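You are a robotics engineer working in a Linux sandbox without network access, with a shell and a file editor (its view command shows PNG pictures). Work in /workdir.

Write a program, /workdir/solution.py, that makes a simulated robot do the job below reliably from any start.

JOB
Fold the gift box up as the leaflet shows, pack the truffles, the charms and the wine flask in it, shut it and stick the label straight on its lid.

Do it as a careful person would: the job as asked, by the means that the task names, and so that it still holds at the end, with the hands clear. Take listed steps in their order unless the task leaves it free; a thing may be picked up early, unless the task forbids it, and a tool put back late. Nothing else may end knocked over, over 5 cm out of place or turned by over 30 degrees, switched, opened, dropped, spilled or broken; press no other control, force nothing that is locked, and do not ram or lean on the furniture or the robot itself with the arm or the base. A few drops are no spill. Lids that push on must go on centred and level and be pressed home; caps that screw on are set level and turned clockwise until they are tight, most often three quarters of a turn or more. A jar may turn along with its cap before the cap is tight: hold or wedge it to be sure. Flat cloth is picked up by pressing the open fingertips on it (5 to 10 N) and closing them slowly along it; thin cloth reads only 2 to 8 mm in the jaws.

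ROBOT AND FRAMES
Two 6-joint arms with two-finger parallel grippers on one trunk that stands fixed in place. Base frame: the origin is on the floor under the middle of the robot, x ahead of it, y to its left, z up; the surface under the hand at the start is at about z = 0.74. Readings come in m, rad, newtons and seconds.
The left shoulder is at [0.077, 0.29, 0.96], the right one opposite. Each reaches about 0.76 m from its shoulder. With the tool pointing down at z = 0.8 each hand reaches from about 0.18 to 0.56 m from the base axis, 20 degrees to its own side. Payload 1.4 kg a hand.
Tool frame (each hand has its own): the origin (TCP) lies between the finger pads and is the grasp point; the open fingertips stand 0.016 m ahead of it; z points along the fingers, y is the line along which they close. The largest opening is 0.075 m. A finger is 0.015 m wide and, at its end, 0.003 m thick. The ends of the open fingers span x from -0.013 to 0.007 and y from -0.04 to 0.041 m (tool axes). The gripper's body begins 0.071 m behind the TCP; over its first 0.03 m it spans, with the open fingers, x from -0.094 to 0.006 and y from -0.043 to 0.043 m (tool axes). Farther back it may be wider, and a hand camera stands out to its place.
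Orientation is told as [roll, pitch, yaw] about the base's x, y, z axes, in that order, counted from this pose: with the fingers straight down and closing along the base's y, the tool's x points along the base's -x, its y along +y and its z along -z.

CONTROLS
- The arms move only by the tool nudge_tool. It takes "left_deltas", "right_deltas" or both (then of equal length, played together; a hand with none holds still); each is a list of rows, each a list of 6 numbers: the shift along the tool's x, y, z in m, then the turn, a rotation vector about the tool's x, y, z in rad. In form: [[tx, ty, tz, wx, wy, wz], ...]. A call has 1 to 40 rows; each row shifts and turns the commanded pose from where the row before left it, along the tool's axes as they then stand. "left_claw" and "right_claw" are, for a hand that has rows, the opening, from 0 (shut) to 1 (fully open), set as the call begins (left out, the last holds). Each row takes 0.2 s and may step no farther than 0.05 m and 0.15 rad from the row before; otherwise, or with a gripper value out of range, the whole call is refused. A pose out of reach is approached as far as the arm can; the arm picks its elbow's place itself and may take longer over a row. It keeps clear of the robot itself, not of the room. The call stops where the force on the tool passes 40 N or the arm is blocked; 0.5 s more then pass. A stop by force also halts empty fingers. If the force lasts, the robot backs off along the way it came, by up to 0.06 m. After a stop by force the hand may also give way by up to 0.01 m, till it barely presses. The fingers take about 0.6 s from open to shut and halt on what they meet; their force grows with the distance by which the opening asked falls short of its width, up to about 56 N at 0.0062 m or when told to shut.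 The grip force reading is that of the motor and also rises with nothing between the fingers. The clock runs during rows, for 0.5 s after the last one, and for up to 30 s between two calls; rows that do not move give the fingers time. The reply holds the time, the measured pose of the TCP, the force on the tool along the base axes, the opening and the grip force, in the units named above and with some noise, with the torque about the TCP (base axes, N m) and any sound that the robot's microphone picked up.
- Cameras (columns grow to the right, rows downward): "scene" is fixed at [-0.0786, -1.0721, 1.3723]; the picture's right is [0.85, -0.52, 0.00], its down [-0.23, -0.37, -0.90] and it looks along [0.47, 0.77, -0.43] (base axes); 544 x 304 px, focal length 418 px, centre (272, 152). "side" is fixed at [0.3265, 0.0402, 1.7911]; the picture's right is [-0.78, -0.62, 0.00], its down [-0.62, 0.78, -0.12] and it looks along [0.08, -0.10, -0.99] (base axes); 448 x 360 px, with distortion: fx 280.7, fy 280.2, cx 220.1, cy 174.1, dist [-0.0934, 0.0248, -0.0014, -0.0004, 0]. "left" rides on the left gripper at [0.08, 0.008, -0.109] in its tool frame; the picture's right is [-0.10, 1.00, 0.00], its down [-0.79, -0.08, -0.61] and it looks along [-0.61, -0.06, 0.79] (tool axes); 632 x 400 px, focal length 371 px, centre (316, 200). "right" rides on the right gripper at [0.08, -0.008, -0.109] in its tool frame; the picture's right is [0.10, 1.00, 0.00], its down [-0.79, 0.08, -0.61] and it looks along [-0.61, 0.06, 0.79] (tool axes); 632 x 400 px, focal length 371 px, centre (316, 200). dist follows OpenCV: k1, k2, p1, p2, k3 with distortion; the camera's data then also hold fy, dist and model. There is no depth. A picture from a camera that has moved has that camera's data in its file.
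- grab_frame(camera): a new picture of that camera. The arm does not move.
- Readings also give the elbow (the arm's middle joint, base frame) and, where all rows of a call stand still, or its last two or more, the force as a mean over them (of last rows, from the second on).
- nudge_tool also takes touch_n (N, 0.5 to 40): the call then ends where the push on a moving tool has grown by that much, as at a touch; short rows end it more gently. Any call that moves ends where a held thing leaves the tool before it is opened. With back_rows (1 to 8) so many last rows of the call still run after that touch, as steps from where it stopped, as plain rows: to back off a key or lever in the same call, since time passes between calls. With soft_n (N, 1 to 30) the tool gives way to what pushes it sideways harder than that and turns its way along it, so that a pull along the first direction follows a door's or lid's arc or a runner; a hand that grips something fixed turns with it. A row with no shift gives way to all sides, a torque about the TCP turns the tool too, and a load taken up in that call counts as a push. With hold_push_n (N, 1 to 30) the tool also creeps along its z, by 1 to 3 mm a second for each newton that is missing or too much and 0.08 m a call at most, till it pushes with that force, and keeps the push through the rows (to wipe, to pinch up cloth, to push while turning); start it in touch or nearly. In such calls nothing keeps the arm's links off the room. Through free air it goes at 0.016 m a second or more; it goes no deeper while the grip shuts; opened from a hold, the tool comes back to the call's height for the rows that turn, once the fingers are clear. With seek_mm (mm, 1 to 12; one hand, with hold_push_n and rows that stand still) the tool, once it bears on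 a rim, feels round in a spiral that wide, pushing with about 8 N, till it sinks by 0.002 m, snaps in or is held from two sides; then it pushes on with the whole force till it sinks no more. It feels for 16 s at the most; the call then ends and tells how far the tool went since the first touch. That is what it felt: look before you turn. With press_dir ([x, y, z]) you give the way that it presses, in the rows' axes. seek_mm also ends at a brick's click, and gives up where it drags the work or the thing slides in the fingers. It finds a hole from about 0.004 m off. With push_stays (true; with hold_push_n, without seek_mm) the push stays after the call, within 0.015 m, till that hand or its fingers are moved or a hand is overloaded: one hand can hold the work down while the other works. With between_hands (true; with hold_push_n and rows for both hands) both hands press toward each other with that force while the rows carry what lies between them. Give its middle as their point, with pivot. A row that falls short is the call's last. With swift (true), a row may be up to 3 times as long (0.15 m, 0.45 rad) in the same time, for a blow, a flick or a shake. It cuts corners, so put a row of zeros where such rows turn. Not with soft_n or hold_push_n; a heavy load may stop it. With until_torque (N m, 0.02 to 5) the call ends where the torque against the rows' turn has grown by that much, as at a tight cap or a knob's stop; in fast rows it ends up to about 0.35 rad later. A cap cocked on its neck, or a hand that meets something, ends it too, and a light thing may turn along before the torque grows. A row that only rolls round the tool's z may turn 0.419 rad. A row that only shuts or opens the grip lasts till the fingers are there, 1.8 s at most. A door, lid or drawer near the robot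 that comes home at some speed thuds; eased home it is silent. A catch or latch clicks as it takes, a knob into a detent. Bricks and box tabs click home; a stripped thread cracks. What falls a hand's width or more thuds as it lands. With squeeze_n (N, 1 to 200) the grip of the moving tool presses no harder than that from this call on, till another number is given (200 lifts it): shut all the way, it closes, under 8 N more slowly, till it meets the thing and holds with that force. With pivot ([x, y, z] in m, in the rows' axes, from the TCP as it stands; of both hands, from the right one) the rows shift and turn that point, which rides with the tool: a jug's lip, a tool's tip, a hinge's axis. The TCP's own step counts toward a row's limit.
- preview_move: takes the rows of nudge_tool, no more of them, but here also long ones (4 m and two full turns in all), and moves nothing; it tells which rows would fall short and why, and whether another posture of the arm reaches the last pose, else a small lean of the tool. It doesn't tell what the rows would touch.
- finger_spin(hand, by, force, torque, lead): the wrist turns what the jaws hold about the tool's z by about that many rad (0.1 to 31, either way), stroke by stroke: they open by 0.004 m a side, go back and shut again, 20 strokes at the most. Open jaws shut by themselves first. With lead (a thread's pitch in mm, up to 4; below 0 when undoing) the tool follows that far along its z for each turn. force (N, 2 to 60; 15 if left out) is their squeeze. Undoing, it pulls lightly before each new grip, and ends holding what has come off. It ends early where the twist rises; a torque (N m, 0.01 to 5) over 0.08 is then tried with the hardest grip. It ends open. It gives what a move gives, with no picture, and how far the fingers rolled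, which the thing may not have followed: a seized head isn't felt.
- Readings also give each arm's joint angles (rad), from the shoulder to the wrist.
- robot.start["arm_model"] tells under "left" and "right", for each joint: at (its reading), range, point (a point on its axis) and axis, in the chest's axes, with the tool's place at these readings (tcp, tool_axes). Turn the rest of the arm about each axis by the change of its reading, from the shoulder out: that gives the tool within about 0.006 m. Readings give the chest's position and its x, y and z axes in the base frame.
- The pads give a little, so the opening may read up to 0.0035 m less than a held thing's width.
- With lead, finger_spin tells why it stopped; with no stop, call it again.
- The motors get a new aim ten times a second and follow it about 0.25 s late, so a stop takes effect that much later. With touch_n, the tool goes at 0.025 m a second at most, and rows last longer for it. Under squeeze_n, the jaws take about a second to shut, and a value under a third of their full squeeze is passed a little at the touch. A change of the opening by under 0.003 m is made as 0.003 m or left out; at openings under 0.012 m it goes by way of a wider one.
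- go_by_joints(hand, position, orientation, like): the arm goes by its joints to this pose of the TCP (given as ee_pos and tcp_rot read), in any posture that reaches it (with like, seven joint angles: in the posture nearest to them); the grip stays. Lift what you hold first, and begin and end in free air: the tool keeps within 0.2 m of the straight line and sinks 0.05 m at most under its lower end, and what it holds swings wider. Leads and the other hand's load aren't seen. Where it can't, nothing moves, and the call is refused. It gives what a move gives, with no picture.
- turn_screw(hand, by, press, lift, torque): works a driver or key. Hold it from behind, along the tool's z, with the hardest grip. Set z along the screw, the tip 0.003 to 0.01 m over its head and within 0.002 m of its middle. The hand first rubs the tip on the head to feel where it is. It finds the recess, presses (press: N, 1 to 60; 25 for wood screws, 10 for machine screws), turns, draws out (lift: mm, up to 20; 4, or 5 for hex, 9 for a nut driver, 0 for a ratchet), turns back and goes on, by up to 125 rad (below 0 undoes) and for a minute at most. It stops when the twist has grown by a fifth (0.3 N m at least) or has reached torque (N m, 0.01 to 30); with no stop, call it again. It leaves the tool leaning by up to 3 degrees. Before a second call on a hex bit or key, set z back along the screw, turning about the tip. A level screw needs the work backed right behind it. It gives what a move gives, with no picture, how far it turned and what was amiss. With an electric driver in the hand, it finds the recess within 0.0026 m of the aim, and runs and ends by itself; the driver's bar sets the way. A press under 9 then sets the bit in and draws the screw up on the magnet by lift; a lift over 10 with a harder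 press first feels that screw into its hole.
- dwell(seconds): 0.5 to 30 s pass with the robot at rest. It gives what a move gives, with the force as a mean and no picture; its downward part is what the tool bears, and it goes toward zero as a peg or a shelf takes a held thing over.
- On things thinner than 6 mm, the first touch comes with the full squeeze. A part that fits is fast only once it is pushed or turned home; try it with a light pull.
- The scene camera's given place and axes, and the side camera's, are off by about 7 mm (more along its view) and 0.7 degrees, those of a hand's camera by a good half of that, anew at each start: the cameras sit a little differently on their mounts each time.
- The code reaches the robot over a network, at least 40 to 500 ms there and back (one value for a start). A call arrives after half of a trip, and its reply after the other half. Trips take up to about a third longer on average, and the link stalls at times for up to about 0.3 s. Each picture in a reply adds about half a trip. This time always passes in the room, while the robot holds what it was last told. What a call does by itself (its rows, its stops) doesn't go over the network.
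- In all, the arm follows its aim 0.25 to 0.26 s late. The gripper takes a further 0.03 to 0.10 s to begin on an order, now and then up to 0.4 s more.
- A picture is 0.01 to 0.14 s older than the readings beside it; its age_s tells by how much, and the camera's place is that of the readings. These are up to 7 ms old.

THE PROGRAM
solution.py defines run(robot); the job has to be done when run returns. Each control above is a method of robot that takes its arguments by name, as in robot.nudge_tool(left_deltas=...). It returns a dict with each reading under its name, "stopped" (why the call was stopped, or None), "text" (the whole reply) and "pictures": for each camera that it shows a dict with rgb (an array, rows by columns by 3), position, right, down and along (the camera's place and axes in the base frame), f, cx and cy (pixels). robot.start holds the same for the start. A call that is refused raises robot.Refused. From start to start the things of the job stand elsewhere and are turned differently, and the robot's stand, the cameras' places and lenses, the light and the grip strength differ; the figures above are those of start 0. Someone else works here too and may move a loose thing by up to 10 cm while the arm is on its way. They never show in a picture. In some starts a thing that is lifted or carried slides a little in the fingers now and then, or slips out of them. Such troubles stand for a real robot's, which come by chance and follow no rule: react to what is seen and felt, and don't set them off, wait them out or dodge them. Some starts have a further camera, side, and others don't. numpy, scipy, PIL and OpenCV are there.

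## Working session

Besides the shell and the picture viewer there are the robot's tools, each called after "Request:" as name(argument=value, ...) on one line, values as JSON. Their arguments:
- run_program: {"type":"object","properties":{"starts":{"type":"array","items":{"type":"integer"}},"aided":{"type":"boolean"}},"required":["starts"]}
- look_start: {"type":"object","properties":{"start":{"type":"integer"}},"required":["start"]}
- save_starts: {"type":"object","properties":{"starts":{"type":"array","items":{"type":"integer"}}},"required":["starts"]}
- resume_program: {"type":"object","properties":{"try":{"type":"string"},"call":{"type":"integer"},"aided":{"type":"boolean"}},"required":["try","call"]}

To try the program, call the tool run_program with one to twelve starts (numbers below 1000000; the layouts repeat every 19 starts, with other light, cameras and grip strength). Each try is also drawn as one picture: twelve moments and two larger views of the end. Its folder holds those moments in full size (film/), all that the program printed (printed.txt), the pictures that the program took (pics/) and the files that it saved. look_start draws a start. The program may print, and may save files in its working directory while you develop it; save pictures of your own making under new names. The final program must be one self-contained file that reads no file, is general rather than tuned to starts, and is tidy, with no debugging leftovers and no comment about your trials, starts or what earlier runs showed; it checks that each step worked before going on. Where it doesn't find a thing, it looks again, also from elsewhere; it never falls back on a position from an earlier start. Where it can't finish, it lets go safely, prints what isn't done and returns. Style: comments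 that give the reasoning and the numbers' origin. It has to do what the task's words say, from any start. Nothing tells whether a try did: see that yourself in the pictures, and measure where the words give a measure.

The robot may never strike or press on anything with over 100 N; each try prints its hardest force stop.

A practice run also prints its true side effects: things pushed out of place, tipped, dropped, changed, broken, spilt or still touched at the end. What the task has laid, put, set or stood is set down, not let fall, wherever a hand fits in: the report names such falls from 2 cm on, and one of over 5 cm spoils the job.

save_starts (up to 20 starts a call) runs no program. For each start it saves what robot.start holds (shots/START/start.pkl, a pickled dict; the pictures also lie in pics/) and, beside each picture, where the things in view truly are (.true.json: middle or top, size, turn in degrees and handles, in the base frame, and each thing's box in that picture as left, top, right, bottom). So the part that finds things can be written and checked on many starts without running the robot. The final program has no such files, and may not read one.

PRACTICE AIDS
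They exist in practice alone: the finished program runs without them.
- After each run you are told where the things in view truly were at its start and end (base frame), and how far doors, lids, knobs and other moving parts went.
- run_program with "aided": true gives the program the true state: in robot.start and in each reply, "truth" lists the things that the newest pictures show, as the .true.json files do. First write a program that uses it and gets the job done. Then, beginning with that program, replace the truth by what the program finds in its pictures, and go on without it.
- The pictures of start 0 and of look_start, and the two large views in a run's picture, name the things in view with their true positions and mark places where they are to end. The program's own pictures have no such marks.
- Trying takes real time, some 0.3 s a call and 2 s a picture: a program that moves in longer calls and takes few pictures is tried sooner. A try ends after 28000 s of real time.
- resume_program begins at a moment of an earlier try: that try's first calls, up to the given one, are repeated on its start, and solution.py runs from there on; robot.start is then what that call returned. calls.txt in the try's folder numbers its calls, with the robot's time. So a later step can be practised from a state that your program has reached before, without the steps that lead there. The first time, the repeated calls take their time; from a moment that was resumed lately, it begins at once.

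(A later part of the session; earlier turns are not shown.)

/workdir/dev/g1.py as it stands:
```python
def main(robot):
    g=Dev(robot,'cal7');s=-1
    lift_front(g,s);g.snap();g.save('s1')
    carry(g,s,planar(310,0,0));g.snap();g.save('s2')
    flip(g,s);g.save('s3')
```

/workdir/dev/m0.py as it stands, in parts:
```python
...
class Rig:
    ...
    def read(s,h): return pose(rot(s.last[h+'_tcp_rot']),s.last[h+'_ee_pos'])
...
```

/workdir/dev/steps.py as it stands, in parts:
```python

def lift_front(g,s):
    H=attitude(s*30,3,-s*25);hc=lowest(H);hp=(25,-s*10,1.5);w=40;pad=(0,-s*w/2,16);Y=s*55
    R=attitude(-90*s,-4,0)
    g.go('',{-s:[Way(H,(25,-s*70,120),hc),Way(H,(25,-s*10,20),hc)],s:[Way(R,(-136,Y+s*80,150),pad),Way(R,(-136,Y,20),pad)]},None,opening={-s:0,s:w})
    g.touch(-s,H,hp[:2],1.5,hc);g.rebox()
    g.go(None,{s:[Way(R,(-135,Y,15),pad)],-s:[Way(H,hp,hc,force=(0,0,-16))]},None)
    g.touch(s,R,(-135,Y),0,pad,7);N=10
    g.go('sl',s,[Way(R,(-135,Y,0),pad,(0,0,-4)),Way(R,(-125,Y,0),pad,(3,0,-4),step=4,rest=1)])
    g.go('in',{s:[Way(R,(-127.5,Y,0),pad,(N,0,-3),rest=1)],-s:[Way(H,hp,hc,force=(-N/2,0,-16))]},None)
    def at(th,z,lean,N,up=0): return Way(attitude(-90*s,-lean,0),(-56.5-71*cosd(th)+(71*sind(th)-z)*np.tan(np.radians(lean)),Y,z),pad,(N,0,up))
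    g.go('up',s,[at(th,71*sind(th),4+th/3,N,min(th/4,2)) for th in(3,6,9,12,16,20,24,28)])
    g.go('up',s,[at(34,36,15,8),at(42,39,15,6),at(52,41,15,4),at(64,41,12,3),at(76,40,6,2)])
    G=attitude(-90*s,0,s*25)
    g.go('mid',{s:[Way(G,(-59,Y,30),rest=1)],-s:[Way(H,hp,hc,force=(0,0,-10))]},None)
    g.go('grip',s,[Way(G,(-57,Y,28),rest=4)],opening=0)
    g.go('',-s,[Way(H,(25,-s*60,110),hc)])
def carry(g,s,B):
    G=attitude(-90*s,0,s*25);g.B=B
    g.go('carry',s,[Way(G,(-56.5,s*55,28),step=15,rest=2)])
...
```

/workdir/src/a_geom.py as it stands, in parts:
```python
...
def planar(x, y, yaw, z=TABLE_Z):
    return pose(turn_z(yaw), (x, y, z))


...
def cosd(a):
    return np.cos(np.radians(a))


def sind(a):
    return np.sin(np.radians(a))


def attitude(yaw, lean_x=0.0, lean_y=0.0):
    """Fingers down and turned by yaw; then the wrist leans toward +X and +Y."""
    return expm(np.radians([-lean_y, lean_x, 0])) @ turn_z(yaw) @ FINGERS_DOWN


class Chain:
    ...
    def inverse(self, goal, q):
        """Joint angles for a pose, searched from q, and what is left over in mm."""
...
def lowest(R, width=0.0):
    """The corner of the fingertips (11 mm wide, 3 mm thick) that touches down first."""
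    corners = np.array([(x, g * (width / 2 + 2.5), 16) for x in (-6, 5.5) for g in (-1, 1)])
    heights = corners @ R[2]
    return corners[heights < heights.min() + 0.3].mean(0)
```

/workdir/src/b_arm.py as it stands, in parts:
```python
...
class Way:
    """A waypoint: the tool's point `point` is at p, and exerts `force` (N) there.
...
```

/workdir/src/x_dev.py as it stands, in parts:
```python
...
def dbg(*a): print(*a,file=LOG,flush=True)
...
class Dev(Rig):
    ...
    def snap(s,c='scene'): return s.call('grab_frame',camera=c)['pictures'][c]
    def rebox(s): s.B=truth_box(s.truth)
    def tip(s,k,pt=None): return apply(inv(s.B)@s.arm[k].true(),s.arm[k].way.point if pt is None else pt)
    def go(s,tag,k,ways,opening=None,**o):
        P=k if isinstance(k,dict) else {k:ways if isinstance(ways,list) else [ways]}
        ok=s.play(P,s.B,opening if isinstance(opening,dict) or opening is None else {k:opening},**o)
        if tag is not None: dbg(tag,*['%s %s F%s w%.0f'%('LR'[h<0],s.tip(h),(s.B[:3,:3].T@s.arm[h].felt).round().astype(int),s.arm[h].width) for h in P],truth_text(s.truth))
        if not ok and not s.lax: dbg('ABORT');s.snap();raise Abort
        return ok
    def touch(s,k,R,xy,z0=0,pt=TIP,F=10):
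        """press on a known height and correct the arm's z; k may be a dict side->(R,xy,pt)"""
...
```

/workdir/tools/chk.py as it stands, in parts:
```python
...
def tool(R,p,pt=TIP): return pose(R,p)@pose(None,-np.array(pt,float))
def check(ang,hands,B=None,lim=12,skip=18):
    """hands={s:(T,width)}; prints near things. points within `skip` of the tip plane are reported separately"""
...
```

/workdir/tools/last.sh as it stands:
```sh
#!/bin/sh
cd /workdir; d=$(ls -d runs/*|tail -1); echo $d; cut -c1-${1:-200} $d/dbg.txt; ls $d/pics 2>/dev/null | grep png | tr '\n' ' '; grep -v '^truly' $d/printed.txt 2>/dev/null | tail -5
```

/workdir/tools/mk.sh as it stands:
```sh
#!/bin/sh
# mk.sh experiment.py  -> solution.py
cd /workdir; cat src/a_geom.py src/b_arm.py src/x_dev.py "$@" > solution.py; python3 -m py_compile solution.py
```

View /workdir/v/a.png

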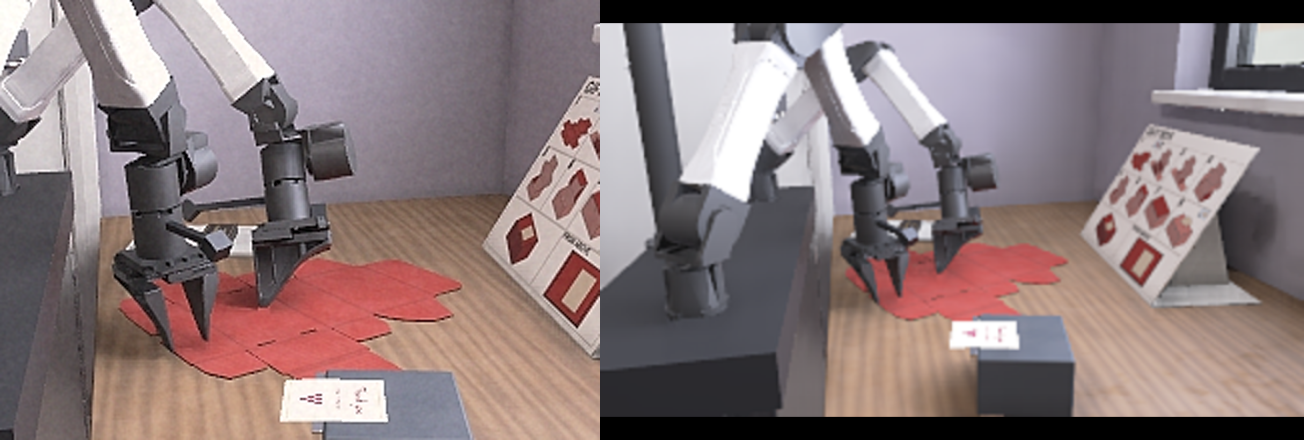

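```bash
cd /workdir; cat > dev/g2.py <<'E'
def main(robot):
    g=Dev(robot,'cal7');s=-1;g.lax=True
    H=attitude(s*30,8,-s*25);hc=lowest(H);hp=(25,-s*10,1.5);w=40;pad=(0,-s*w/2,16);Y=s*55
    R=attitude(-90*s,-4,0)
    g.go('',{-s:[Way(H,(25,-s*70,120),hc),Way(H,(25,-s*10,20),hc)],s:[Way(R,(-136,Y+s*80,150),pad),Way(R,(-136,Y,20),pad)]},None,opening={-s:0,s:w})
    g.touch(-s,H,hp[:2],1.5,hc);g.rebox()
    def q(): a=g.arm[-s];dbg('    dq',np.degrees(a.chain.inverse(a.told,a.q)[0]-a.q),'F',a.felt,g.tip(-s))
    g.go('h',-s,[Way(H,hp,hc,force=(0,0,-22),rest=2)]);q()
    g.touch(s,R,(-135,Y),0,pad,7)
    g.go('sl',s,[Way(R,(-135,Y,0),pad,(0,0,-4)),Way(R,(-125,Y,0),pad,(3,0,-4),step=4,rest=1)])
    N=10
    g.go('in',{s:[Way(R,(-127.5,Y,0),pad,(n,0,-3)) for n in(5,7,8.5,10)],-s:[Way(H,hp,hc,force=(-n/3,0,-22)) for n in(3,6,8.5,10)]},None);q()
    def at(th,z,lean,N,up=0): return Way(attitude(-90*s,-lean,0),(-56.5-71*cosd(th)+(71*sind(th)-z)*np.tan(np.radians(lean)),Y,z),pad,(N,0,up))
    for th in(1,2,3,4.5,6,9,12,16,20,24,28):
        ok=g.go('up%d'%th,s,[at(th,71*sind(th),4+th/3,N,min(th/4,2)-3*max(0,1-th/3))]);q()
        if not ok: break
    g.snap()
E
tools/mk.sh dev/g2.py
```

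```text
(no output)
```

Request:
resume_program(try="012_start7", call=19, aided=true)

```text
start 7: the program ran to its end; ended at 54 s after 18 calls; force stops 1, the hardest at 40 N; side effects: gift box is still touched; picture: runs/034_start7/film.png
truly, at the start (base frame, m): gift box middle [0.383, 0.024, 0.741], turned -70.0 degrees; truffles middle [0.388, 0.352, 0.753], turned 74.0 degrees; gift box inside top [0.387, 0.026, 0.743], turned -70.0 degrees; charms middle [0.47, 0.328, 0.753], turned 74.0 degrees; wine flask middle [0.307, 0.376, 0.755], turned 164.0 degrees; label middle [0.395, -0.358, 0.815], turned -105.0 degrees; gift box left inner wall middle [0.313, 0.218, 0.741], turned to 0.0 degrees (shut 90.0, open 0.0); gift box left wall top middle [0.326, 0.182, 0.741], turned to 0.0 degrees (shut 90.0, open 0.0); gift box left outer wall middle [0.339, 0.146, 0.741], turned to -0.0 degrees (shut 90.0, open 0.0); gift box front wall middle [0.297, -0.007, 0.741], turned to 0.0 degrees (shut 90.0, open 0.0); gift box right front ear middle [0.338, -0.115, 0.741], turned to -0.0 degrees (shut 90.0, open 0.0); gift box left back ear middle [0.429, 0.164, 0.741], turned to 0.0 degrees (shut 90.0, open 0.0); gift box left front ear middle [0.259, 0.101, 0.741], turned to -0.0 degrees (shut 90.0, open 0.0); gift tray middle [0.388, 0.352, 0.746], turned 74.0 degrees; gift box right outer wall middle [0.428, -0.097, 0.741], turned to -0.0 degrees (shut 90.0, open 0.0); gift box left lid wing middle [0.517, 0.189, 0.741], turned to 0.0 degrees (shut 90.0, open 0.0)
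truly, at the end (base frame, m): gift box middle [0.404, 0.028, 0.741], turned -61.0 degrees; truffles middle [0.388, 0.352, 0.753], turned 74.0 degrees; gift box inside top [0.408, 0.03, 0.743], turned -61.0 degrees; charms middle [0.47, 0.328, 0.753], turned 74.0 degrees; wine flask middle [0.306, 0.376, 0.755], turned 164.0 degrees; label middle [0.395, -0.358, 0.815], turned -105.0 degrees; gift box back wall middle [0.485, 0.072, 0.742], turned to 0.0 degrees (shut 90.0, open 0.0); gift box front wall middle [0.324, -0.016, 0.742], turned to 0.0 degrees (shut 90.0, open 0.0); gift box right front ear middle [0.38, -0.117, 0.742], turned to 0.1 degrees (shut 90.0, open 0.0); gift box left outer wall middle [0.343, 0.141, 0.742], turned to 0.1 degrees (shut 90.0, open 0.0); gift box left back ear middle [0.429, 0.172, 0.742], turned to 0.3 degrees (shut 90.0, open 0.0); gift box right outer wall middle [0.466, -0.086, 0.742], turned to 0.1 degrees (shut 90.0, open 0.0); gift box right back ear middle [0.539, -0.03, 0.742], turned to 0.3 degrees (shut 90.0, open 0.0); gift box left front ear middle [0.27, 0.085, 0.742], turned to 0.4 degrees (shut 90.0, open 0.0); gift box left wall top middle [0.324, 0.175, 0.742], turned to -0.1 degrees (shut 90.0, open 0.0); gift box lid middle [0.564, 0.115, 0.742], turned to -0.0 degrees (shut 90.0, open 0.0)
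truly, parts that move: gift box left inner wall turns from 90 (shut) to 0 (open) degrees: 0 at the start, 0 to 0 on the way, 0 at the end; gift box left wall top turns from 90 (shut) to 0 (open) degrees: 0 at the start, -0.1 to 0 on the way, -0.1 at the end; gift box left outer wall turns from 90 (shut) to 0 (open) degrees: -0 at the start, -0 to 0.1 on the way, 0.1 at the end; gift box front wall turns from 90 (shut) to 0 (open) degrees: 0 at the start, 0 to 0 on the way, 0 at the end; gift box right front ear turns from 90 (shut) to 0 (open) degrees: -0 at the start, -0 to 0.1 on the way, 0.1 at the end; gift box left back ear turns from 90 (shut) to 0 (open) degrees: 0 at the start, 0 to 0.3 on the way, 0.3 at the end; gift box left front ear turns from 90 (shut) to 0 (open) degrees: -0 at the start, -0 to 0.4 on the way, 0.4 at the end; gift box right outer wall turns from 90 (shut) to 0 (open) degrees: -0 at the start, -0 to 0.1 on the way, 0.1 at the end
```

```bash
/workdir/tools/last.sh
```

```text
runs/034_start7
 L [23.5 10.2 21.3] F[-3  4  2] w0 R [-137.1  -56.4   19.0] F[-2 -2  1] w40 box(383 24 741 y20 t0)
  touch 1 dz 2.9 Fz 10.5
h L [23.3 19.1 -3.4] F[ 0  1 28] w0 box(383 24 741 y20 t0)
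    dq [-0.0  1.8  0.5 -0.6  8.0 -2.7] F [-0.9  1.2 27.8] [23.3 19.1 -3.4]
  touch -1 dz 1.4 Fz 5.7
sl R [-129.2  -54.0    0.0] F[-6  0  6] w40 box(383 24 741 y20 t0)
   !! stopped in row 4 (left hand): the force on the tool passed its limit at 40 N (the readings are from after the stop); the commanded pose is now the measured one
in R [-113.6  -56.9    2.0] F[-1 -1  0] w40 L [24.3  6.7  3.5] F[ 2 -1  5] w0 box(385 23 741 y21 t0)
    dq [ 0.1 -0.1  0.1 -0.1  0.0  0.1] F [ 2.1 -0.1  4.8] [24.3  6.7  3.5]
up1 R [-90.0 -50.9   5.1] F[-1  0 -1] w40 box(405 28 741 y29 t0)
    dq [ 0.2  0.1  0.1  0.8 -1.2  0.4] F [2.3 0.8 6.3] [32.3  6.0  3.4]
up2 R [-66.6 -42.8  12.3] F[ 3  2 -2] w40 box(404 28 741 y29 t0)
    dq [ 0.2  0.1  0.1  0.8 -1.2  0.4] F [2.8 1.8 5.4] [32.1  6.0  3.3]
up3 R [-65.8 -42.8  14.9] F[ 0  0 -2] w40 box(404 28 741 y29 t0)
    dq [ 0.2  0.1  0.1  0.8 -1.2  0.4] F [2.4 1.3 6.9] [32.1  6.0  3.2]
up4 R [-65.8 -43.7  16.9] F[ 1  1 -1] w40 box(404 28 741 y29 t0)
    dq [ 0.2  0.1  0.1  0.8 -1.2  0.4] F [2.7 2.5 6.9] [32.1  6.0  3.2]
up6 R [-65.8 -43.7  19.4] F[ 0  0 -2] w40 box(404 28 741 y29 t0)
    dq [ 0.2  0.1  0.1  0.8 -1.2  0.4] F [3.5 1.6 7.3] [32.0  6.0  3.2]
up9 R [-65.5 -43.3  24.0] F[0 1 0] w40 box(404 28 741 y29 t0)
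    dq [ 0.2  0.1  0.1  0.8 -1.2  0.4] F [3.5 1.4 7.9] [32.0  6.0  3.2]
up12 R [-64.8 -42.9  28.5] F[ 1  0 -1] w40 box(404 28 741 y29 t0)
    dq [ 0.2  0.1  0.1  0.8 -1.2  0.4] F [2.1 1.9 6.6] [32.0  6.0  3.2]
up16 R [-65.3 -44.0  34.7] F[ 3  2 -2] w40 box(404 28 741 y29 t0)
    dq [ 0.2  0.1  0.1  0.8 -1.2  0.4] F [3.6 1.8 7.5] [32.0  6.0  3.2]
up20 R [-64.7 -44.0  40.2] F[ 2  1 -1] w40 box(404 28 741 y29 t0)
    dq [ 0.2  0.1  0.1  0.8 -1.2  0.4] F [2.4 1.6 7.2] [32.0  6.0  3.2]
up24 R [-63.6 -43.8  45.9] F[ 1  1 -2] w40 box(404 28 741 y29 t0)
    dq [ 0.2  0.1  0.1  0.8 -1.2  0.4] F [2.6 1.8 6.8] [32.0  6.0  3.2]
up28 R [-62.5 -44.3  50.9] F[ 3  1 -1] w40 box(404 28 741 y29 t0)
    dq [ 0.2  0.1  0.1  0.8 -1.2  0.4] F [3.1 1.3 7.3] [32.0  6.0  3.2]
047_scene.png 
```

```bash
cd /workdir; cat > /tmp/a.py <<'E'
import sys;sys.path.insert(0,'/workdir/tools')
from chk import *
s=-1;w=40;pad=(0,-s*w/2,16)
def at(th,z,lean,Y,ly): return tool(attitude(-90*s,-lean,s*ly),(-56.5-71*cosd(th)+(71*sind(th)-z)*np.tan(np.radians(lean)),Y,z),pad)
for Y in(45,55):
 for hy,lx,ly in((35,8,40),(60,8,35),(90,5,35),(90,15,30),(70,10,30),(15,10,40)):
  H=attitude(s*hy,lx,-s*ly);h=tool(H,(-5,s*10,1.5),lowest(H));o=[]
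  for B in(planar(383,24,20),planar(430,-100,-12*-1),planar(350,-40,30)):
    r=[check({'front':th},{s:(at(th,z,l,s*Y,k),w),-s:(h,0)},B) for th,z,l,k in((0,0,4,0),(52,41,15,10),(76,40,6,20))]
    o.append(' '.join(x.split('hands:')[1].replace(' ctl:','/')+('R' if 'REACH' in x else '') for x in r))
  print(Y,hy,lx,ly,' | '.join(o),r[2].split('|')[1])
E
python3 /tmp/a.py
```

```text
45 35 8 40 26/43 40/68 23/42 | 26/46 40/68 23/42 | 26/58 40/68 23/42  L floor:12@5,7,-2 front:2@93,-16,-93 frontEL:0@96,-8,-93 
45 60 8 35 23/28 32/43 7/17 | 23/29 32/46 7/17 | 23/39 32/46 7/17  L (floor:0) frontEL:10@96,-24,-93 
45 90 5 35 12/5 0/16 0/-11 | 12/7 0/16 0/-11 | 12/8 0/16 0/-11  L (floor:0) 
45 90 15 30 25/29 16/31 0/3 | 25/26 16/33 0/3 | 25/31 16/34 0/3  L (floor:0) 
45 70 10 30 22/28 28/32 0/8 | 22/26 28/34 0/8 | 22/32 28/40 0/8  L (floor:0) 
45 15 10 40 12/53 44/79 25/55 | 12/56 44/79 25/55 | 12/69 44/79 25/55  L floor:11@-13,7,-2 front:5@90,16,-93 frontEL:1@93,24,-93 
55 35 8 40 36/49 45/72 30/47 | 36/53 45/72 30/47 | 36/57 45/72 30/47  L floor:12@5,7,-2 front:2@93,-16,-93 frontEL:0@96,-8,-93 
55 60 8 35 23/32 36/50 10/22 | 23/34 36/50 10/22 | 23/39 36/50 10/22  L (floor:0) frontEL:10@96,-24,-93 
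55 90 5 35 12/10 1/20 0/-4 | 12/14 1/20 0/-4 | 12/10 1/20 0/-4  L (floor:0) 
55 90 15 30 25/31 17/36 0/7 | 25/29 17/36 0/7 | 25/29 17/36 0/7  L (floor:0) 
55 70 10 30 22/30 31/38 1/13 | 22/29 31/42 1/13 | 22/36 31/42 1/13  L (floor:0) 
55 15 10 40 22/59 51/84 32/61 | 22/64 51/84 32/61 | 22/70 51/84 32/61  L floor:11@-13,7,-2 front:5@90,16,-93 frontEL:1@93,24,-93 
```

```bash
cd /workdir; cat > /tmp/a.py <<'E'
import sys;sys.path.insert(0,'/workdir/tools')
from chk import *
s=-1;w=40;pad=(0,-s*w/2,16)
def at(th,z,lean,Y,ly): return tool(attitude(-90*s,-lean,s*ly),(-56.5-71*cosd(th)+(71*sind(th)-z)*np.tan(np.radians(lean)),Y,z),pad)
Y=52
for hy,lx,ly,X in((35,8,40,0),(45,8,38,0),(50,12,38,0),(55,10,35,0),(45,15,35,0),(45,15,35,-10)):
  H=attitude(s*hy,lx,-s*ly);h=tool(H,(X,s*10,1.5),lowest(H));o=[]
  for B in(planar(383,24,20),planar(430,-100,12),planar(450,-40,0)):
    r=[check({'front':th},{s:(at(th,z,l,s*Y,k),w),-s:(h,0)},B) for th,z,l,k in((0,0,4,0),(52,38,18,0))]
    G=attitude(-90*s,-18,s*15);r+=[check({'front':72},{s:(tool(G,(-56.5-28*cosd(72),s*Y,28*sind(72))),2),-s:(h,0)},B)]
    o.append(' '.join(x.split('hands:')[1].replace(' ctl:','/')+('R' if 'REACH' in x else '') for x in r))
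  print(hy,lx,ly,X,' | '.join(o),r[2].split('|')[1])
E
python3 /tmp/a.py
```

```text
35 8 40 0 35/51 40/61 37/71 | 35/54 40/64 37/71 | 35/53 40/46 37/71  L floor:12@5,7,-2 front:7@96,-20,-93 frontEL:8@96,-16,-93 
45 8 38 0 37/44 36/51 34/63 | 37/47 36/54 34/63 | 37/47 36/38 34/63  L (floor:0) front:10@96,-24,-93 frontEL:8@96,-24,-93 
50 12 38 0 39/50 39/59 37/66 | 39/52 39/60 37/66 | 39/49 39/39 37/66  L (floor:0) 
55 10 35 0 34/42 34/47 33/57 | 34/43 34/47 33/57 | 34/42 34/32 33/57  L (floor:0) 
45 15 35 0 46/60 44/69 40/72 | 46/59 44/68 40/72 | 46/38R 44/32R 40/72R  L REACH e3 j3:9 (floor:0) 
45 15 35 -10 37/51 35/60 32/63 | 37/51 35/59 32/63 | 37/42 35/32 32/63  L (floor:0) 
```

```bash
cd /workdir; python3 - <<'E'
t=open('dev/steps.py').read()
a=t.index('def lift_front');b=t.index('def carry')
t=t[:a]+'''def lift_front(g,s,N=9,F=21):
    H=attitude(s*50,11,-s*37);hc=lowest(H);hp=(-3,s*12,1.5);w=40;pad=(0,-s*w/2,16);Y=s*48
    R=attitude(-90*s,-4,0)
    g.go('',{-s:[Way(H,(0,-s*70,120),hc),Way(H,(*hp[:2],20),hc)],s:[Way(R,(-136,Y+s*80,150),pad),Way(R,(-136,Y,20),pad)]},None,opening={-s:0,s:w})
    g.touch(-s,H,hp[:2],1.5,hc);g.rebox()
    g.go(None,{s:[Way(R,(-135,Y,15),pad)],-s:[Way(H,hp,hc,force=(0,0,-F))]},None)
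    g.touch(s,R,(-135,Y),0,pad,7)
    g.go('sl',s,[Way(R,(-135,Y,0),pad,(0,0,-4)),Way(R,(-125,Y,0),pad,(3,0,-4),step=4,rest=1)])
    g.go('in',{s:[Way(R,(-127.5,Y,0),pad,(N*k,0,-3)) for k in(.5,.67,.84,1)],-s:[Way(H,hp,hc,force=(-.65*N*k,0,-F)) for k in(.4,.6,.8,1)]},None)
    def at(th,z,lean,N,up=0): return Way(attitude(-90*s,-lean,0),(-56.5-71*cosd(th)+(71*sind(th)-z)*np.tan(np.radians(lean)),Y,z),pad,(N,0,up))
    g.go('up',s,[at(th,71*sind(th),4+th/3,N,min(th/4,2)) for th in(3,6,9,12,16)])
    g.go('up',s,[at(th,71*sind(th),4+th/3,N,min(th/4,2)) for th in(20,24,28)])
    g.go('up',{s:[at(34,36,15,7),at(42,38,16,5),at(50,38,17,4),at(58,36,18,3)],-s:[Way(H,hp,hc,force=(-k,0,-F)) for k in(5,4,3,2)]},None)
    G=attitude(-90*s,-18,s*15);p=(-56.5-28*cosd(72),Y,28*sind(72))
    g.go('grip',{s:[Way(G,p,step=8,rest=4)],-s:[Way(H,hp,hc,force=(0,0,-12))]},None,opening={s:0})
    g.go('',-s,[Way(H,(10,-s*70,100),hc)])
'''+t[b:]
t=t.replace('s*55','s*48')
open('dev/steps.py','w').write(t)
E
tools/mk.sh dev/steps.py dev/g1.py
```

```text
(no output)
```

Request:
resume_program(try="012_start7", call=19, aided=true)

```text
start 7: the program ran to its end; ended at 82 s after 32 calls; force stops 0; side effects: none; picture: runs/035_start7/film.png
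truly, at the start (base frame, m): gift box middle [0.383, 0.024, 0.741], turned -70.0 degrees; truffles middle [0.388, 0.352, 0.753], turned 74.0 degrees; gift box inside top [0.387, 0.026, 0.743], turned -70.0 degrees; charms middle [0.47, 0.328, 0.753], turned 74.0 degrees; wine flask middle [0.307, 0.376, 0.755], turned 164.0 degrees; label middle [0.395, -0.358, 0.815], turned -105.0 degrees; gift box left inner wall middle [0.313, 0.218, 0.741], turned to 0.0 degrees (shut 90.0, open 0.0); gift box left wall top middle [0.326, 0.182, 0.741], turned to 0.0 degrees (shut 90.0, open 0.0); gift box left outer wall middle [0.339, 0.146, 0.741], turned to -0.0 degrees (shut 90.0, open 0.0); gift box front wall middle [0.297, -0.007, 0.741], turned to 0.0 degrees (shut 90.0, open 0.0); gift box right front ear middle [0.338, -0.115, 0.741], turned to -0.0 degrees (shut 90.0, open 0.0); gift box left back ear middle [0.429, 0.164, 0.741], turned to 0.0 degrees (shut 90.0, open 0.0); gift box left front ear middle [0.259, 0.101, 0.741], turned to -0.0 degrees (shut 90.0, open 0.0); gift tray middle [0.388, 0.352, 0.746], turned 74.0 degrees; gift box right outer wall middle [0.428, -0.097, 0.741], turned to -0.0 degrees (shut 90.0, open 0.0); gift box left lid wing middle [0.517, 0.189, 0.741], turned to 0.0 degrees (shut 90.0, open 0.0)
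truly, at the end (base frame, m): gift box middle [0.383, 0.027, 0.741], turned -70.0 degrees; truffles middle [0.388, 0.352, 0.753], turned 74.0 degrees; gift box inside top [0.387, 0.029, 0.743], turned -70.0 degrees; charms middle [0.47, 0.328, 0.753], turned 74.0 degrees; wine flask middle [0.307, 0.376, 0.755], turned 164.0 degrees; label middle [0.395, -0.358, 0.815], turned -105.0 degrees; gift box front wall middle [0.297, -0.004, 0.746], turned to 7.6 degrees (shut 90.0, open 0.0); gift box right front ear middle [0.337, -0.112, 0.746], turned to 0.0 degrees (shut 90.0, open 0.0); gift box left front ear middle [0.259, 0.105, 0.746], turned to 0.0 degrees (shut 90.0, open 0.0); gift box right outer wall middle [0.427, -0.094, 0.742], turned to 0.0 degrees (shut 90.0, open 0.0); gift box right wall top middle [0.44, -0.13, 0.742], turned to -0.0 degrees (shut 90.0, open 0.0); gift box left outer wall middle [0.339, 0.149, 0.742], turned to 0.0 degrees (shut 90.0, open 0.0); gift box left back ear middle [0.429, 0.167, 0.742], turned to 0.0 degrees (shut 90.0, open 0.0); gift box right inner wall middle [0.453, -0.166, 0.742], turned to -0.0 degrees (shut 90.0, open 0.0); gift box left lid wing middle [0.517, 0.191, 0.742], turned to 0.0 degrees (shut 90.0, open 0.0); gift tray middle [0.388, 0.352, 0.746], turned 74.0 degrees
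truly, parts that move: gift box left inner wall turns from 90 (shut) to 0 (open) degrees: 0 at the start, 0 to 0 on the way, -0 at the end; gift box left wall top turns from 90 (shut) to 0 (open) degrees: 0 at the start, 0 to 0 on the way, -0 at the end; gift box left outer wall turns from 90 (shut) to 0 (open) degrees: -0 at the start, -0 to -0 on the way, 0 at the end; gift box front wall turns from 90 (shut) to 0 (open) degrees: 0 at the start, 0 to 28 on the way, 7.6 at the end; gift box right front ear turns from 90 (shut) to 0 (open) degrees: -0 at the start, -0 to -0 on the way, 0 at the end; gift box left back ear turns from 90 (shut) to 0 (open) degrees: 0 at the start, 0 to 0 on the way, 0 at the end; gift box left front ear turns from 90 (shut) to 0 (open) degrees: -0 at the start, -0 to -0 on the way, 0 at the end; gift box right outer wall turns from 90 (shut) to 0 (open) degrees: -0 at the start, -0 to 0.1 on the way, 0 at the end
```

```bash
/workdir/tools/last.sh
```

```text
runs/035_start7
 L [ -4.0 -11.5  21.5] F[-3  3  2] w0 R [-136.1  -48.9   19.5] F[-2 -2  0] w40 box(383 24 741 y20 t0)
  touch 1 dz 2.2 Fz 13.9
  touch -1 dz 1.3 Fz 7.1
sl R [-129.4  -46.6    0.0] F[-5  0  6] w40 box(383 24 741 y20 t0)
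in R [-126.8  -46.8    0.5] F[-10   2   3] w41 L [-10.8  -0.7  -5.3] F[ 7  3 27] w0 box(383 24 741 y20 t0)
up R [-123.7  -47.1   20.9] F[-7  2 -2] w41 F=16 box(383 24 741 y20 t0)
up R [-118.0  -47.6   34.8] F[-10   1   1] w41 F=28 box(383 24 741 y20 t0)
up R [-72.7 -44.0  40.8] F[-3 -2  0] w40 L [-8.2 -1.1 -4.6] F[ 1  4 28] w0 F=8 box(383 24 741 y20 t0)
grip R [-65.5 -48.6  26.4] F[ 3  1 -1] w0 L [-4.5 -5.1 -1.3] F[ 2  4 19] w0 F=8 box(383 24 741 y20 t0)
 L [10.1 70.8 99.7] F[ 2 -1 -1] w0 F=8 box(383 26 741 y20 t0)
SAVED s1 call 32
carry R [-55.6 -48.5  27.2] F[ 0 -1  0] w0 F=8 box(383 26 741 y20 t0)
SAVED s2 call 34
 L [116.4  75.8  16.0] F[-1  1  2] w0 F=8 box(383 26 741 y20 t0)
  touch 1 dz 0.5 Fz 11.5
hold L [112.6  82.3  -1.7] F[-2  1 23] w0 F=8 box(383 26 742 y20 t0)
f15 R [-33.7 -41.7  59.1] F[ 0  0 -2] w0 F=8 box(383 26 742 y20 t0)
f30 R [ -5.5 -41.3  85.9] F[-3 -1  0] w0 F=8 box(383 26 742 y20 t0)
f48 R [ 27.6 -44.8 109.5] F[-3 -1 -1] w0 F=8 box(383 26 742 y20 t0)
f66 R [ 57.1 -50.5 123.7] F[-3 -2 -1] w0 F=8 box(383 26 742 y20 t0)
f84 R [ 76.9 -55.0 127.6] F[-3 -1 -1] w0 F=8 box(383 26 742 y20 t0)
off L [129.6 260.3 189.3] F[-2  0 -1] w0 F=8 box(383 27 741 y20 t0)
f102 R [ 87.1 -58.8 125.8] F[-4 -1 -1] w0 F=8 box(383 27 741 y20 t0)
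f120 R [111.3 -54.7 117.9] F[-3 -1  0] w0 F=8 box(383 27 741 y20 t0)
f140 R [128.0 -54.7  95.7] F[-4 -1  0] w0 F=8 box(383 27 741 y20 t0)
b90 R [ 58.1 -52.5 136.3] F[4 2 0] w0 F=8 box(383 27 741 y20 t0)
b50 R [-13.7 -50.2 113.8] F[1 1 0] w0 F=8 box(383 27 741 y20 t0)
b0 R [-56.6 -49.3  28.1] F[ 1 -1  2] w0 F=8 box(383 27 741 y20 t0)
SAVED s3 call 52
040_scene.png 042_scene.png 053_scene.png 059_scene.png 064_scene.png 
```

```bash
cd /workdir; python3 - <<'E'
t=open('dev/steps.py').read()
a=t.index("    g.go('up',s,[at(th,71*sind(th),4+th/3,N,min(th/4,2)) for th in(3,");b=t.index("    G=attitude(-90*s,-18")
t=t[:a]+'''    g.go('up',s,[at(th,71*sind(th),4+th/3,N,min(th/4,2)-max(0,th-20)/4) for th in(3,6,9,12,16,20,24,28,31)])
    g.go('back',{s:[at(28,33,15,4),at(24,28,16,0),Way(attitude(-90*s,-17,0),(-133,Y,20),pad),Way(attitude(-90*s,-17,0),(-133,Y,3),pad,step=9)],-s:[Way(H,hp,hc,force=(-k,0,-F)) for k in(3,0,0,0)]},None)
    g.go('in2',{s:[at(9,3,17,k) for k in(2,4,6,7)],-s:[Way(H,hp,hc,force=(-k,0,-F)) for k in(1,2,3,4)]},None)
    g.go('up',s,[at(th,z,17,7,1) for th,z in((14,8),(20,14),(26,20),(32,25))])
    g.go('up',{s:[at(40,30,17,6),at(48,34,17,5),at(56,36,18,4),at(62,36,18,3)],-s:[Way(H,hp,hc,force=(-k,0,-F)) for k in(4,3,2,2)]},None)
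'''+t[b:]
t=t.replace("g.go('',-s,[Way(H,(10,-s*70,100),hc)])","g.go('',-s,[Way(H,(10,-s*70,100),hc)])\n    if g.ang['F']<50: raise Abort")
open('dev/steps.py','w').write(t)
E
tools/mk.sh dev/steps.py dev/g1.py
```

```text
(no output)
```

Request:
resume_program(try="012_start7", call=19, aided=true)

```text
start 7: the program ran to its end; ended at 52 s after 12 calls; force stops 1, the hardest at 40 N; side effects: gift box is still touched; picture: runs/036_start7/film.png
truly, at the start (base frame, m): gift box middle [0.383, 0.024, 0.741], turned -70.0 degrees; truffles middle [0.388, 0.352, 0.753], turned 74.0 degrees; gift box inside top [0.387, 0.026, 0.743], turned -70.0 degrees; charms middle [0.47, 0.328, 0.753], turned 74.0 degrees; wine flask middle [0.307, 0.376, 0.755], turned 164.0 degrees; label middle [0.395, -0.358, 0.815], turned -105.0 degrees; gift box left inner wall middle [0.313, 0.218, 0.741], turned to 0.0 degrees (shut 90.0, open 0.0); gift box left wall top middle [0.326, 0.182, 0.741], turned to 0.0 degrees (shut 90.0, open 0.0); gift box left outer wall middle [0.339, 0.146, 0.741], turned to -0.0 degrees (shut 90.0, open 0.0); gift box front wall middle [0.297, -0.007, 0.741], turned to 0.0 degrees (shut 90.0, open 0.0); gift box right front ear middle [0.338, -0.115, 0.741], turned to -0.0 degrees (shut 90.0, open 0.0); gift box left back ear middle [0.429, 0.164, 0.741], turned to 0.0 degrees (shut 90.0, open 0.0); gift box left front ear middle [0.259, 0.101, 0.741], turned to -0.0 degrees (shut 90.0, open 0.0); gift tray middle [0.388, 0.352, 0.746], turned 74.0 degrees; gift box right outer wall middle [0.428, -0.097, 0.741], turned to -0.0 degrees (shut 90.0, open 0.0); gift box left lid wing middle [0.517, 0.189, 0.741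], turned to 0.0 degrees (shut 90.0, open 0.0)
truly, at the end (base frame, m): gift box middle [0.387, 0.024, 0.741], turned -68.0 degrees; truffles middle [0.388, 0.352, 0.753], turned 74.0 degrees; gift box inside top [0.39, 0.025, 0.743], turned -68.0 degrees; charms middle [0.47, 0.328, 0.753], turned 74.0 degrees; wine flask middle [0.307, 0.376, 0.755], turned 164.0 degrees; label middle [0.395, -0.358, 0.815], turned -105.0 degrees; gift box front wall middle [0.302, -0.01, 0.746], turned to 7.8 degrees (shut 90.0, open 0.0); gift box right front ear middle [0.346, -0.117, 0.746], turned to 0.0 degrees (shut 90.0, open 0.0); gift box back wall middle [0.472, 0.058, 0.742], turned to 0.0 degrees (shut 90.0, open 0.0); gift box right outer wall middle [0.435, -0.096, 0.742], turned to 0.1 degrees (shut 90.0, open 0.0); gift box left outer wall middle [0.339, 0.143, 0.742], turned to 0.4 degrees (shut 90.0, open 0.0); gift box right back ear middle [0.514, -0.05, 0.742], turned to 0.3 degrees (shut 90.0, open 0.0); gift box left front ear middle [0.26, 0.097, 0.746], turned to 0.0 degrees (shut 90.0, open 0.0); gift box left back ear middle [0.428, 0.164, 0.742], turned to 0.0 degrees (shut 90.0, open 0.0); gift box right wall top middle [0.449, -0.132, 0.742], turned to -0.2 degrees (shut 90.0, open 0.0); gift box left wall top middle [0.324, 0.179, 0.742], turned to -0.0 degrees (shut 90.0, open 0.0)
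truly, parts that move: gift box left inner wall turns from 90 (shut) to 0 (open) degrees: 0 at the start, 0 to 0 on the way, 0 at the end; gift box left wall top turns from 90 (shut) to 0 (open) degrees: 0 at the start, 0 to 0 on the way, -0 at the end; gift box left outer wall turns from 90 (shut) to 0 (open) degrees: -0 at the start, -0 to 0.4 on the way, 0.4 at the end; gift box front wall turns from 90 (shut) to 0 (open) degrees: 0 at the start, 0 to 20.9 on the way, 7.8 at the end; gift box right front ear turns from 90 (shut) to 0 (open) degrees: -0 at the start, -0 to -0 on the way, 0 at the end; gift box left back ear turns from 90 (shut) to 0 (open) degrees: 0 at the start, 0 to 0 on the way, 0 at the end; gift box left front ear turns from 90 (shut) to 0 (open) degrees: -0 at the start, -0 to -0 on the way, 0 at the end; gift box right outer wall turns from 90 (shut) to 0 (open) degrees: -0 at the start, -0 to 0.1 on the way, 0.1 at the end
```

```bash
/workdir/tools/last.sh
```

```text
runs/036_start7
 L [ -3.6 -11.2  21.4] F[-2  2  2] w0 R [-136.7  -49.8   19.7] F[-2 -2  1] w40 box(383 24 741 y20 t0)
  touch 1 dz 2.2 Fz 12.7
  touch -1 dz 1.3 Fz 7.8
sl R [-129.2  -47.1    0.0] F[-7  0  6] w40 box(383 24 741 y20 t0)
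in R [-126.7  -47.1    0.7] F[-10   3   3] w41 L [-10.4  -1.8  -4.7] F[ 6  4 27] w0 box(383 24 741 y20 t0)
up R [-75.7 -38.6  48.4] F[ 1  0 -1] w40 F=4 box(383 24 741 y20 t0)
back R [-132.0  -48.4    3.8] F[0 0 1] w40 L [-6.1 -2.8 -4.1] F[ 0  4 27] w0 F=4 box(383 24 741 y20 t0)
in2 R [-126.5  -49.9    2.9] F[-11  -1   0] w41 L [-9.5 -1.6 -5.3] F[ 5  4 27] w0 F=4 box(383 24 741 y20 t0)
up R [-121.6  -50.2   23.6] F[-13  -1   0] w41 F=21 box(383 24 741 y20 t0)
   !! stopped in row 4 (left hand): the force on the tool passed its limit at 40 N (the readings are from after the stop); the commanded pose is now the measured one
up R [-105.5  -53.3   32.3] F[ 2  1 -2] w40 L [ -5.8 -14.6   5.2] F[1 0 5] w0 F=8 box(387 24 741 y22 t0)
ABORT
040_scene.png 
```

```bash
cd /workdir; python3 - <<'E'
t=open('dev/steps.py').read()
a=t.index("    g.go('up',s,[at(th,71*sind(th),4+th/3,N,min(th/4,2)-max");b=t.index("    G=attitude(-90*s,-18")
t=t[:a]+'''    g.go('up',s,[at(th,71*sind(th),4+th/3,N,min(th/4,2)) for th in(3,6,9,12,15,18,21,24,27)])
    g.go('back',{s:[at(27,33,15,4),at(24,32,16,0),Way(attitude(-90*s,-17,0),(-134,Y,25),pad),Way(attitude(-90*s,-17,0),(-134,Y,4),pad,step=9)],-s:[Way(H,hp,hc,force=(-k,0,-17)) for k in(3,0,0,0)]},None)
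    g.touch(s,attitude(-90*s,-17,0),(-133,Y),0,pad,6)
    g.go('in2',{s:[at(4,1,17,k) for k in(1,3,5,6)],-s:[Way(H,hp,hc,force=(-k,0,-17)) for k in(1,2,3,4)]},None)
    g.go('up',s,[at(th,71*sind(th)-4,17,6,2) for th in(8,12,17,22,27)])
    g.go('up',{s:[at(th,71*sind(th)-d,18,n,1) for th,d,n in((33,4,5.5),(40,5,5),(47,8,4),(54,13,3.5),(62,22,3))],-s:[Way(H,hp,hc,force=(-k,0,-17)) for k in(4,3,3,2,2)]},None)
'''+t[b:]
open('dev/steps.py','w').write(t)
E
tools/mk.sh dev/steps.py dev/g1.py
```

```text
(no output)
```

Request:
resume_program(try="012_start7", call=19, aided=true)

```text
start 7: the program ran to its end; ended at 56 s after 14 calls; force stops 1, the hardest at 42 N; side effects: gift box is still touched; gift box front is still touched; picture: runs/037_start7/film.png
truly, at the start (base frame, m): gift box middle [0.383, 0.024, 0.741], turned -70.0 degrees; truffles middle [0.388, 0.352, 0.753], turned 74.0 degrees; gift box inside top [0.387, 0.026, 0.743], turned -70.0 degrees; charms middle [0.47, 0.328, 0.753], turned 74.0 degrees; wine flask middle [0.307, 0.376, 0.755], turned 164.0 degrees; label middle [0.395, -0.358, 0.815], turned -105.0 degrees; gift box left inner wall middle [0.313, 0.218, 0.741], turned to 0.0 degrees (shut 90.0, open 0.0); gift box left wall top middle [0.326, 0.182, 0.741], turned to 0.0 degrees (shut 90.0, open 0.0); gift box left outer wall middle [0.339, 0.146, 0.741], turned to -0.0 degrees (shut 90.0, open 0.0); gift box front wall middle [0.297, -0.007, 0.741], turned to 0.0 degrees (shut 90.0, open 0.0); gift box right front ear middle [0.338, -0.115, 0.741], turned to -0.0 degrees (shut 90.0, open 0.0); gift box left back ear middle [0.429, 0.164, 0.741], turned to 0.0 degrees (shut 90.0, open 0.0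); gift box left front ear middle [0.259, 0.101, 0.741], turned to -0.0 degrees (shut 90.0, open 0.0); gift tray middle [0.388, 0.352, 0.746], turned 74.0 degrees; gift box right outer wall middle [0.428, -0.097, 0.741], turned to -0.0 degrees (shut 90.0, open 0.0); gift box left lid wing middle [0.517, 0.189, 0.741], turned to 0.0 degrees (shut 90.0, open 0.0)
truly, at the end (base frame, m): gift box middle [0.385, 0.026, 0.741], turned -70.0 degrees; truffles middle [0.388, 0.352, 0.753], turned 74.0 degrees; gift box inside top [0.389, 0.028, 0.743], turned -70.0 degrees; charms middle [0.47, 0.328, 0.753], turned 74.0 degrees; wine flask middle [0.307, 0.376, 0.755], turned 164.0 degrees; label middle [0.395, -0.358, 0.815], turned -105.0 degrees; gift box front wall middle [0.322, 0.004, 0.775], turned to 72.6 degrees (shut 90.0, open 0.0); gift box right front ear middle [0.362, -0.104, 0.774], turned to 0.0 degrees (shut 90.0, open 0.0); gift box back wall middle [0.472, 0.058, 0.742], turned to 0.0 degrees (shut 90.0, open 0.0); gift box right outer wall middle [0.429, -0.095, 0.742], turned to 0.0 degrees (shut 90.0, open 0.0); gift box left outer wall middle [0.342, 0.148, 0.742], turned to 0.3 degrees (shut 90.0, open 0.0); gift box left front ear middle [0.284, 0.112, 0.774], turned to 0.0 degrees (shut 90.0, open 0.0); gift box right back ear middle [0.51, -0.051, 0.742], turned to 0.0 degrees (shut 90.0, open 0.0); gift box left back ear middle [0.432, 0.165, 0.742], turned to 0.3 degrees (shut 90.0, open 0.0); gift box right wall top middle [0.442, -0.131, 0.742], turned to -0.0 degrees (shut 90.0, open 0.0); gift box left wall top middle [0.329, 0.184, 0.742], turned to 0.0 degrees (shut 90.0, open 0.0)
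truly, parts that move: gift box left inner wall turns from 90 (shut) to 0 (open) degrees: 0 at the start, 0 to 0 on the way, 0 at the end; gift box left wall top turns from 90 (shut) to 0 (open) degrees: 0 at the start, 0 to 0 on the way, 0 at the end; gift box left outer wall turns from 90 (shut) to 0 (open) degrees: -0 at the start, -0 to 0.3 on the way, 0.3 at the end; gift box front wall turns from 90 (shut) to 0 (open) degrees: 0 at the start, 0 to 72.6 on the way, 72.6 at the end; gift box right front ear turns from 90 (shut) to 0 (open) degrees: -0 at the start, -0 to -0 on the way, 0 at the end; gift box left back ear turns from 90 (shut) to 0 (open) degrees: 0 at the start, 0 to 0.3 on the way, 0.3 at the end; gift box left front ear turns from 90 (shut) to 0 (open) degrees: -0 at the start, -0 to -0 on the way, 0 at the end; gift box right outer wall turns from 90 (shut) to 0 (open) degrees: -0 at the start, -0 to -0 on the way, 0 at the end
```

```bash
/workdir/tools/last.sh
```

```text
runs/037_start7
 L [ -3.8 -11.7  21.3] F[-3  3  2] w0 R [-136.4  -49.4   19.5] F[-2 -2  0] w40 box(383 24 741 y20 t0)
  touch 1 dz 2.2 Fz 12.9
  touch -1 dz 1.4 Fz 6.5
sl R [-129.0  -47.7    0.2] F[-7 -1  6] w40 box(383 24 741 y20 t0)
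in R [-126.6  -47.1    0.6] F[-9  1  2] w41 L [-11.0  -1.9  -4.4] F[ 7  3 27] w0 box(383 24 741 y20 t0)
up R [-118.8  -48.1   33.6] F[-9  1 -1] w41 F=27 box(383 24 741 y20 t0)
back R [-133.7  -48.0    4.6] F[ 0 -1  1] w40 L [-5.1 -4.7 -2.3] F[ 0  2 24] w0 F=7 box(383 24 741 y20 t0)
  touch -1 dz -0.8 Fz 13.1
in2 R [-125.5  -49.0    2.3] F[-9 -1  0] w41 L [-9.5 -3.2 -3.2] F[ 5  5 23] w0 F=8 box(383 24 741 y20 t0)
up R [-115.4  -49.1   30.0] F[-6 -1 -3] w41 F=32 box(383 24 741 y20 t0)
up R [-86.8 -51.1  41.9] F[-6 -1  1] w40 L [-6.6 -4.5 -2.5] F[ 3  4 24] w0 F=61 box(383 24 741 y20 t0)
   !! stopped in row 4 (right hand): the force on the tool passed its limit at 42 N (the readings are from after the stop); the commanded pose is now the measured one
grip R [-70.7 -45.3  38.7] F[-4 -1  6] w2 L [ -3.7 -14.9   6.6] F[-1  2  1] w0 F=73 box(385 26 741 y20 t0)
ABORT
043_scene.png 
```

```bash
cd /workdir; python3 - <<'E'
t=open('dev/steps.py').read()
t=t.replace("""    g.go('grip',{s:[Way(G,p,step=8,rest=4)],-s:[Way(H,hp,hc,force=(0,0,-12))]},None,opening={s:0})
""","""    g.go('fork',{s:[Way(G,p,step=8,rest=1)],-s:[Way(H,hp,hc,force=(0,0,-12))]},None,opening={s:20})
    g.go('grip',s,[Way(G,p,rest=3)],opening=0)
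""")
open('dev/steps.py','w').write(t)
E
tools/mk.sh dev/steps.py dev/g1.py
```

```text
(no output)
```

Request:
resume_program(try="012_start7", call=19, aided=true)

```text
start 7: the program ran to its end; ended at 89 s after 36 calls; force stops 0; side effects: gift box front is still touched; picture: runs/038_start7/film.png
truly, at the start (base frame, m): gift box middle [0.383, 0.024, 0.741], turned -70.0 degrees; truffles middle [0.388, 0.352, 0.753], turned 74.0 degrees; gift box inside top [0.387, 0.026, 0.743], turned -70.0 degrees; charms middle [0.47, 0.328, 0.753], turned 74.0 degrees; wine flask middle [0.307, 0.376, 0.755], turned 164.0 degrees; label middle [0.395, -0.358, 0.815], turned -105.0 degrees; gift box left inner wall middle [0.313, 0.218, 0.741], turned to 0.0 degrees (shut 90.0, open 0.0); gift box left wall top middle [0.326, 0.182, 0.741], turned to 0.0 degrees (shut 90.0, open 0.0); gift box left outer wall middle [0.339, 0.146, 0.741], turned to -0.0 degrees (shut 90.0, open 0.0); gift box front wall middle [0.297, -0.007, 0.741], turned to 0.0 degrees (shut 90.0, open 0.0); gift box right front ear middle [0.338, -0.115, 0.741], turned to -0.0 degrees (shut 90.0, open 0.0); gift box left back ear middle [0.429, 0.164, 0.741], turned to 0.0 degrees (shut 90.0, open 0.0); gift box left front ear middle [0.259, 0.101, 0.741], turned to -0.0 degrees (shut 90.0, open 0.0); gift tray middle [0.388, 0.352, 0.746], turned 74.0 degrees; gift box right outer wall middle [0.428, -0.097, 0.741], turned to -0.0 degrees (shut 90.0, open 0.0); gift box left lid wing middle [0.517, 0.189, 0.741], turned to 0.0 degrees (shut 90.0, open 0.0)
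truly, at the end (base frame, m): gift box middle [0.316, 0.0, 0.743], turned -90.0 degrees; truffles middle [0.388, 0.352, 0.753], turned 74.0 degrees; gift box inside top [0.32, 0.0, 0.745], turned -90.0 degrees; charms middle [0.47, 0.328, 0.753], turned 74.0 degrees; wine flask middle [0.307, 0.376, 0.755], turned 164.0 degrees; label middle [0.395, -0.358, 0.815], turned -105.0 degrees; gift box front wall middle [0.259, 0.0, 0.78], turned to 87.9 degrees (shut 90.0, open 0.0); gift box right front ear middle [0.259, -0.115, 0.779], turned to -0.6 degrees (shut 90.0, open 0.0); gift box right outer wall middle [0.316, -0.129, 0.744], turned to 0.6 degrees (shut 90.0, open 0.0); gift box right wall top middle [0.316, -0.168, 0.744], turned to 1.2 degrees (shut 90.0, open 0.0); gift box back wall middle [0.404, 0.0, 0.758], turned to 28.6 degrees (shut 90.0, open 0.0); gift box right back ear middle [0.403, -0.115, 0.758], turned to 1.3 degrees (shut 90.0, open 0.0); gift box left front ear middle [0.258, 0.115, 0.779], turned to -0.2 degrees (shut 90.0, open 0.0); gift box right inner wall middle [0.316, -0.206, 0.745], turned to 0.1 degrees (shut 90.0, open 0.0); gift box left outer wall middle [0.315, 0.129, 0.744], turned to 0.7 degrees (shut 90.0, open 0.0); gift box left lid wing middle [0.483, 0.109, 0.799], turned to 1.3 degrees (shut 90.0, open 0.0)
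truly, parts that move: gift box left inner wall turns from 90 (shut) to 0 (open) degrees: 0 at the start, 0 to 0 on the way, -0 at the end; gift box left wall top turns from 90 (shut) to 0 (open) degrees: 0 at the start, 0 to 0 on the way, -0 at the end; gift box left outer wall turns from 90 (shut) to 0 (open) degrees: -0 at the start, -0 to 2 on the way, 0.7 at the end; gift box front wall turns from 90 (shut) to 0 (open) degrees: 0 at the start, 0 to 87.9 on the way, 87.9 at the end; gift box right front ear turns from 90 (shut) to 0 (open) degrees: -0 at the start, -0.7 to -0 on the way, -0.6 at the end; gift box left back ear turns from 90 (shut) to 0 (open) degrees: 0 at the start, 0 to 0.2 on the way, 0.2 at the end; gift box left front ear turns from 90 (shut) to 0 (open) degrees: -0 at the start, -0.2 to -0 on the way, -0.2 at the end; gift box right outer wall turns from 90 (shut) to 0 (open) degrees: -0 at the start, -0 to 2.6 on the way, 0.6 at the end
```

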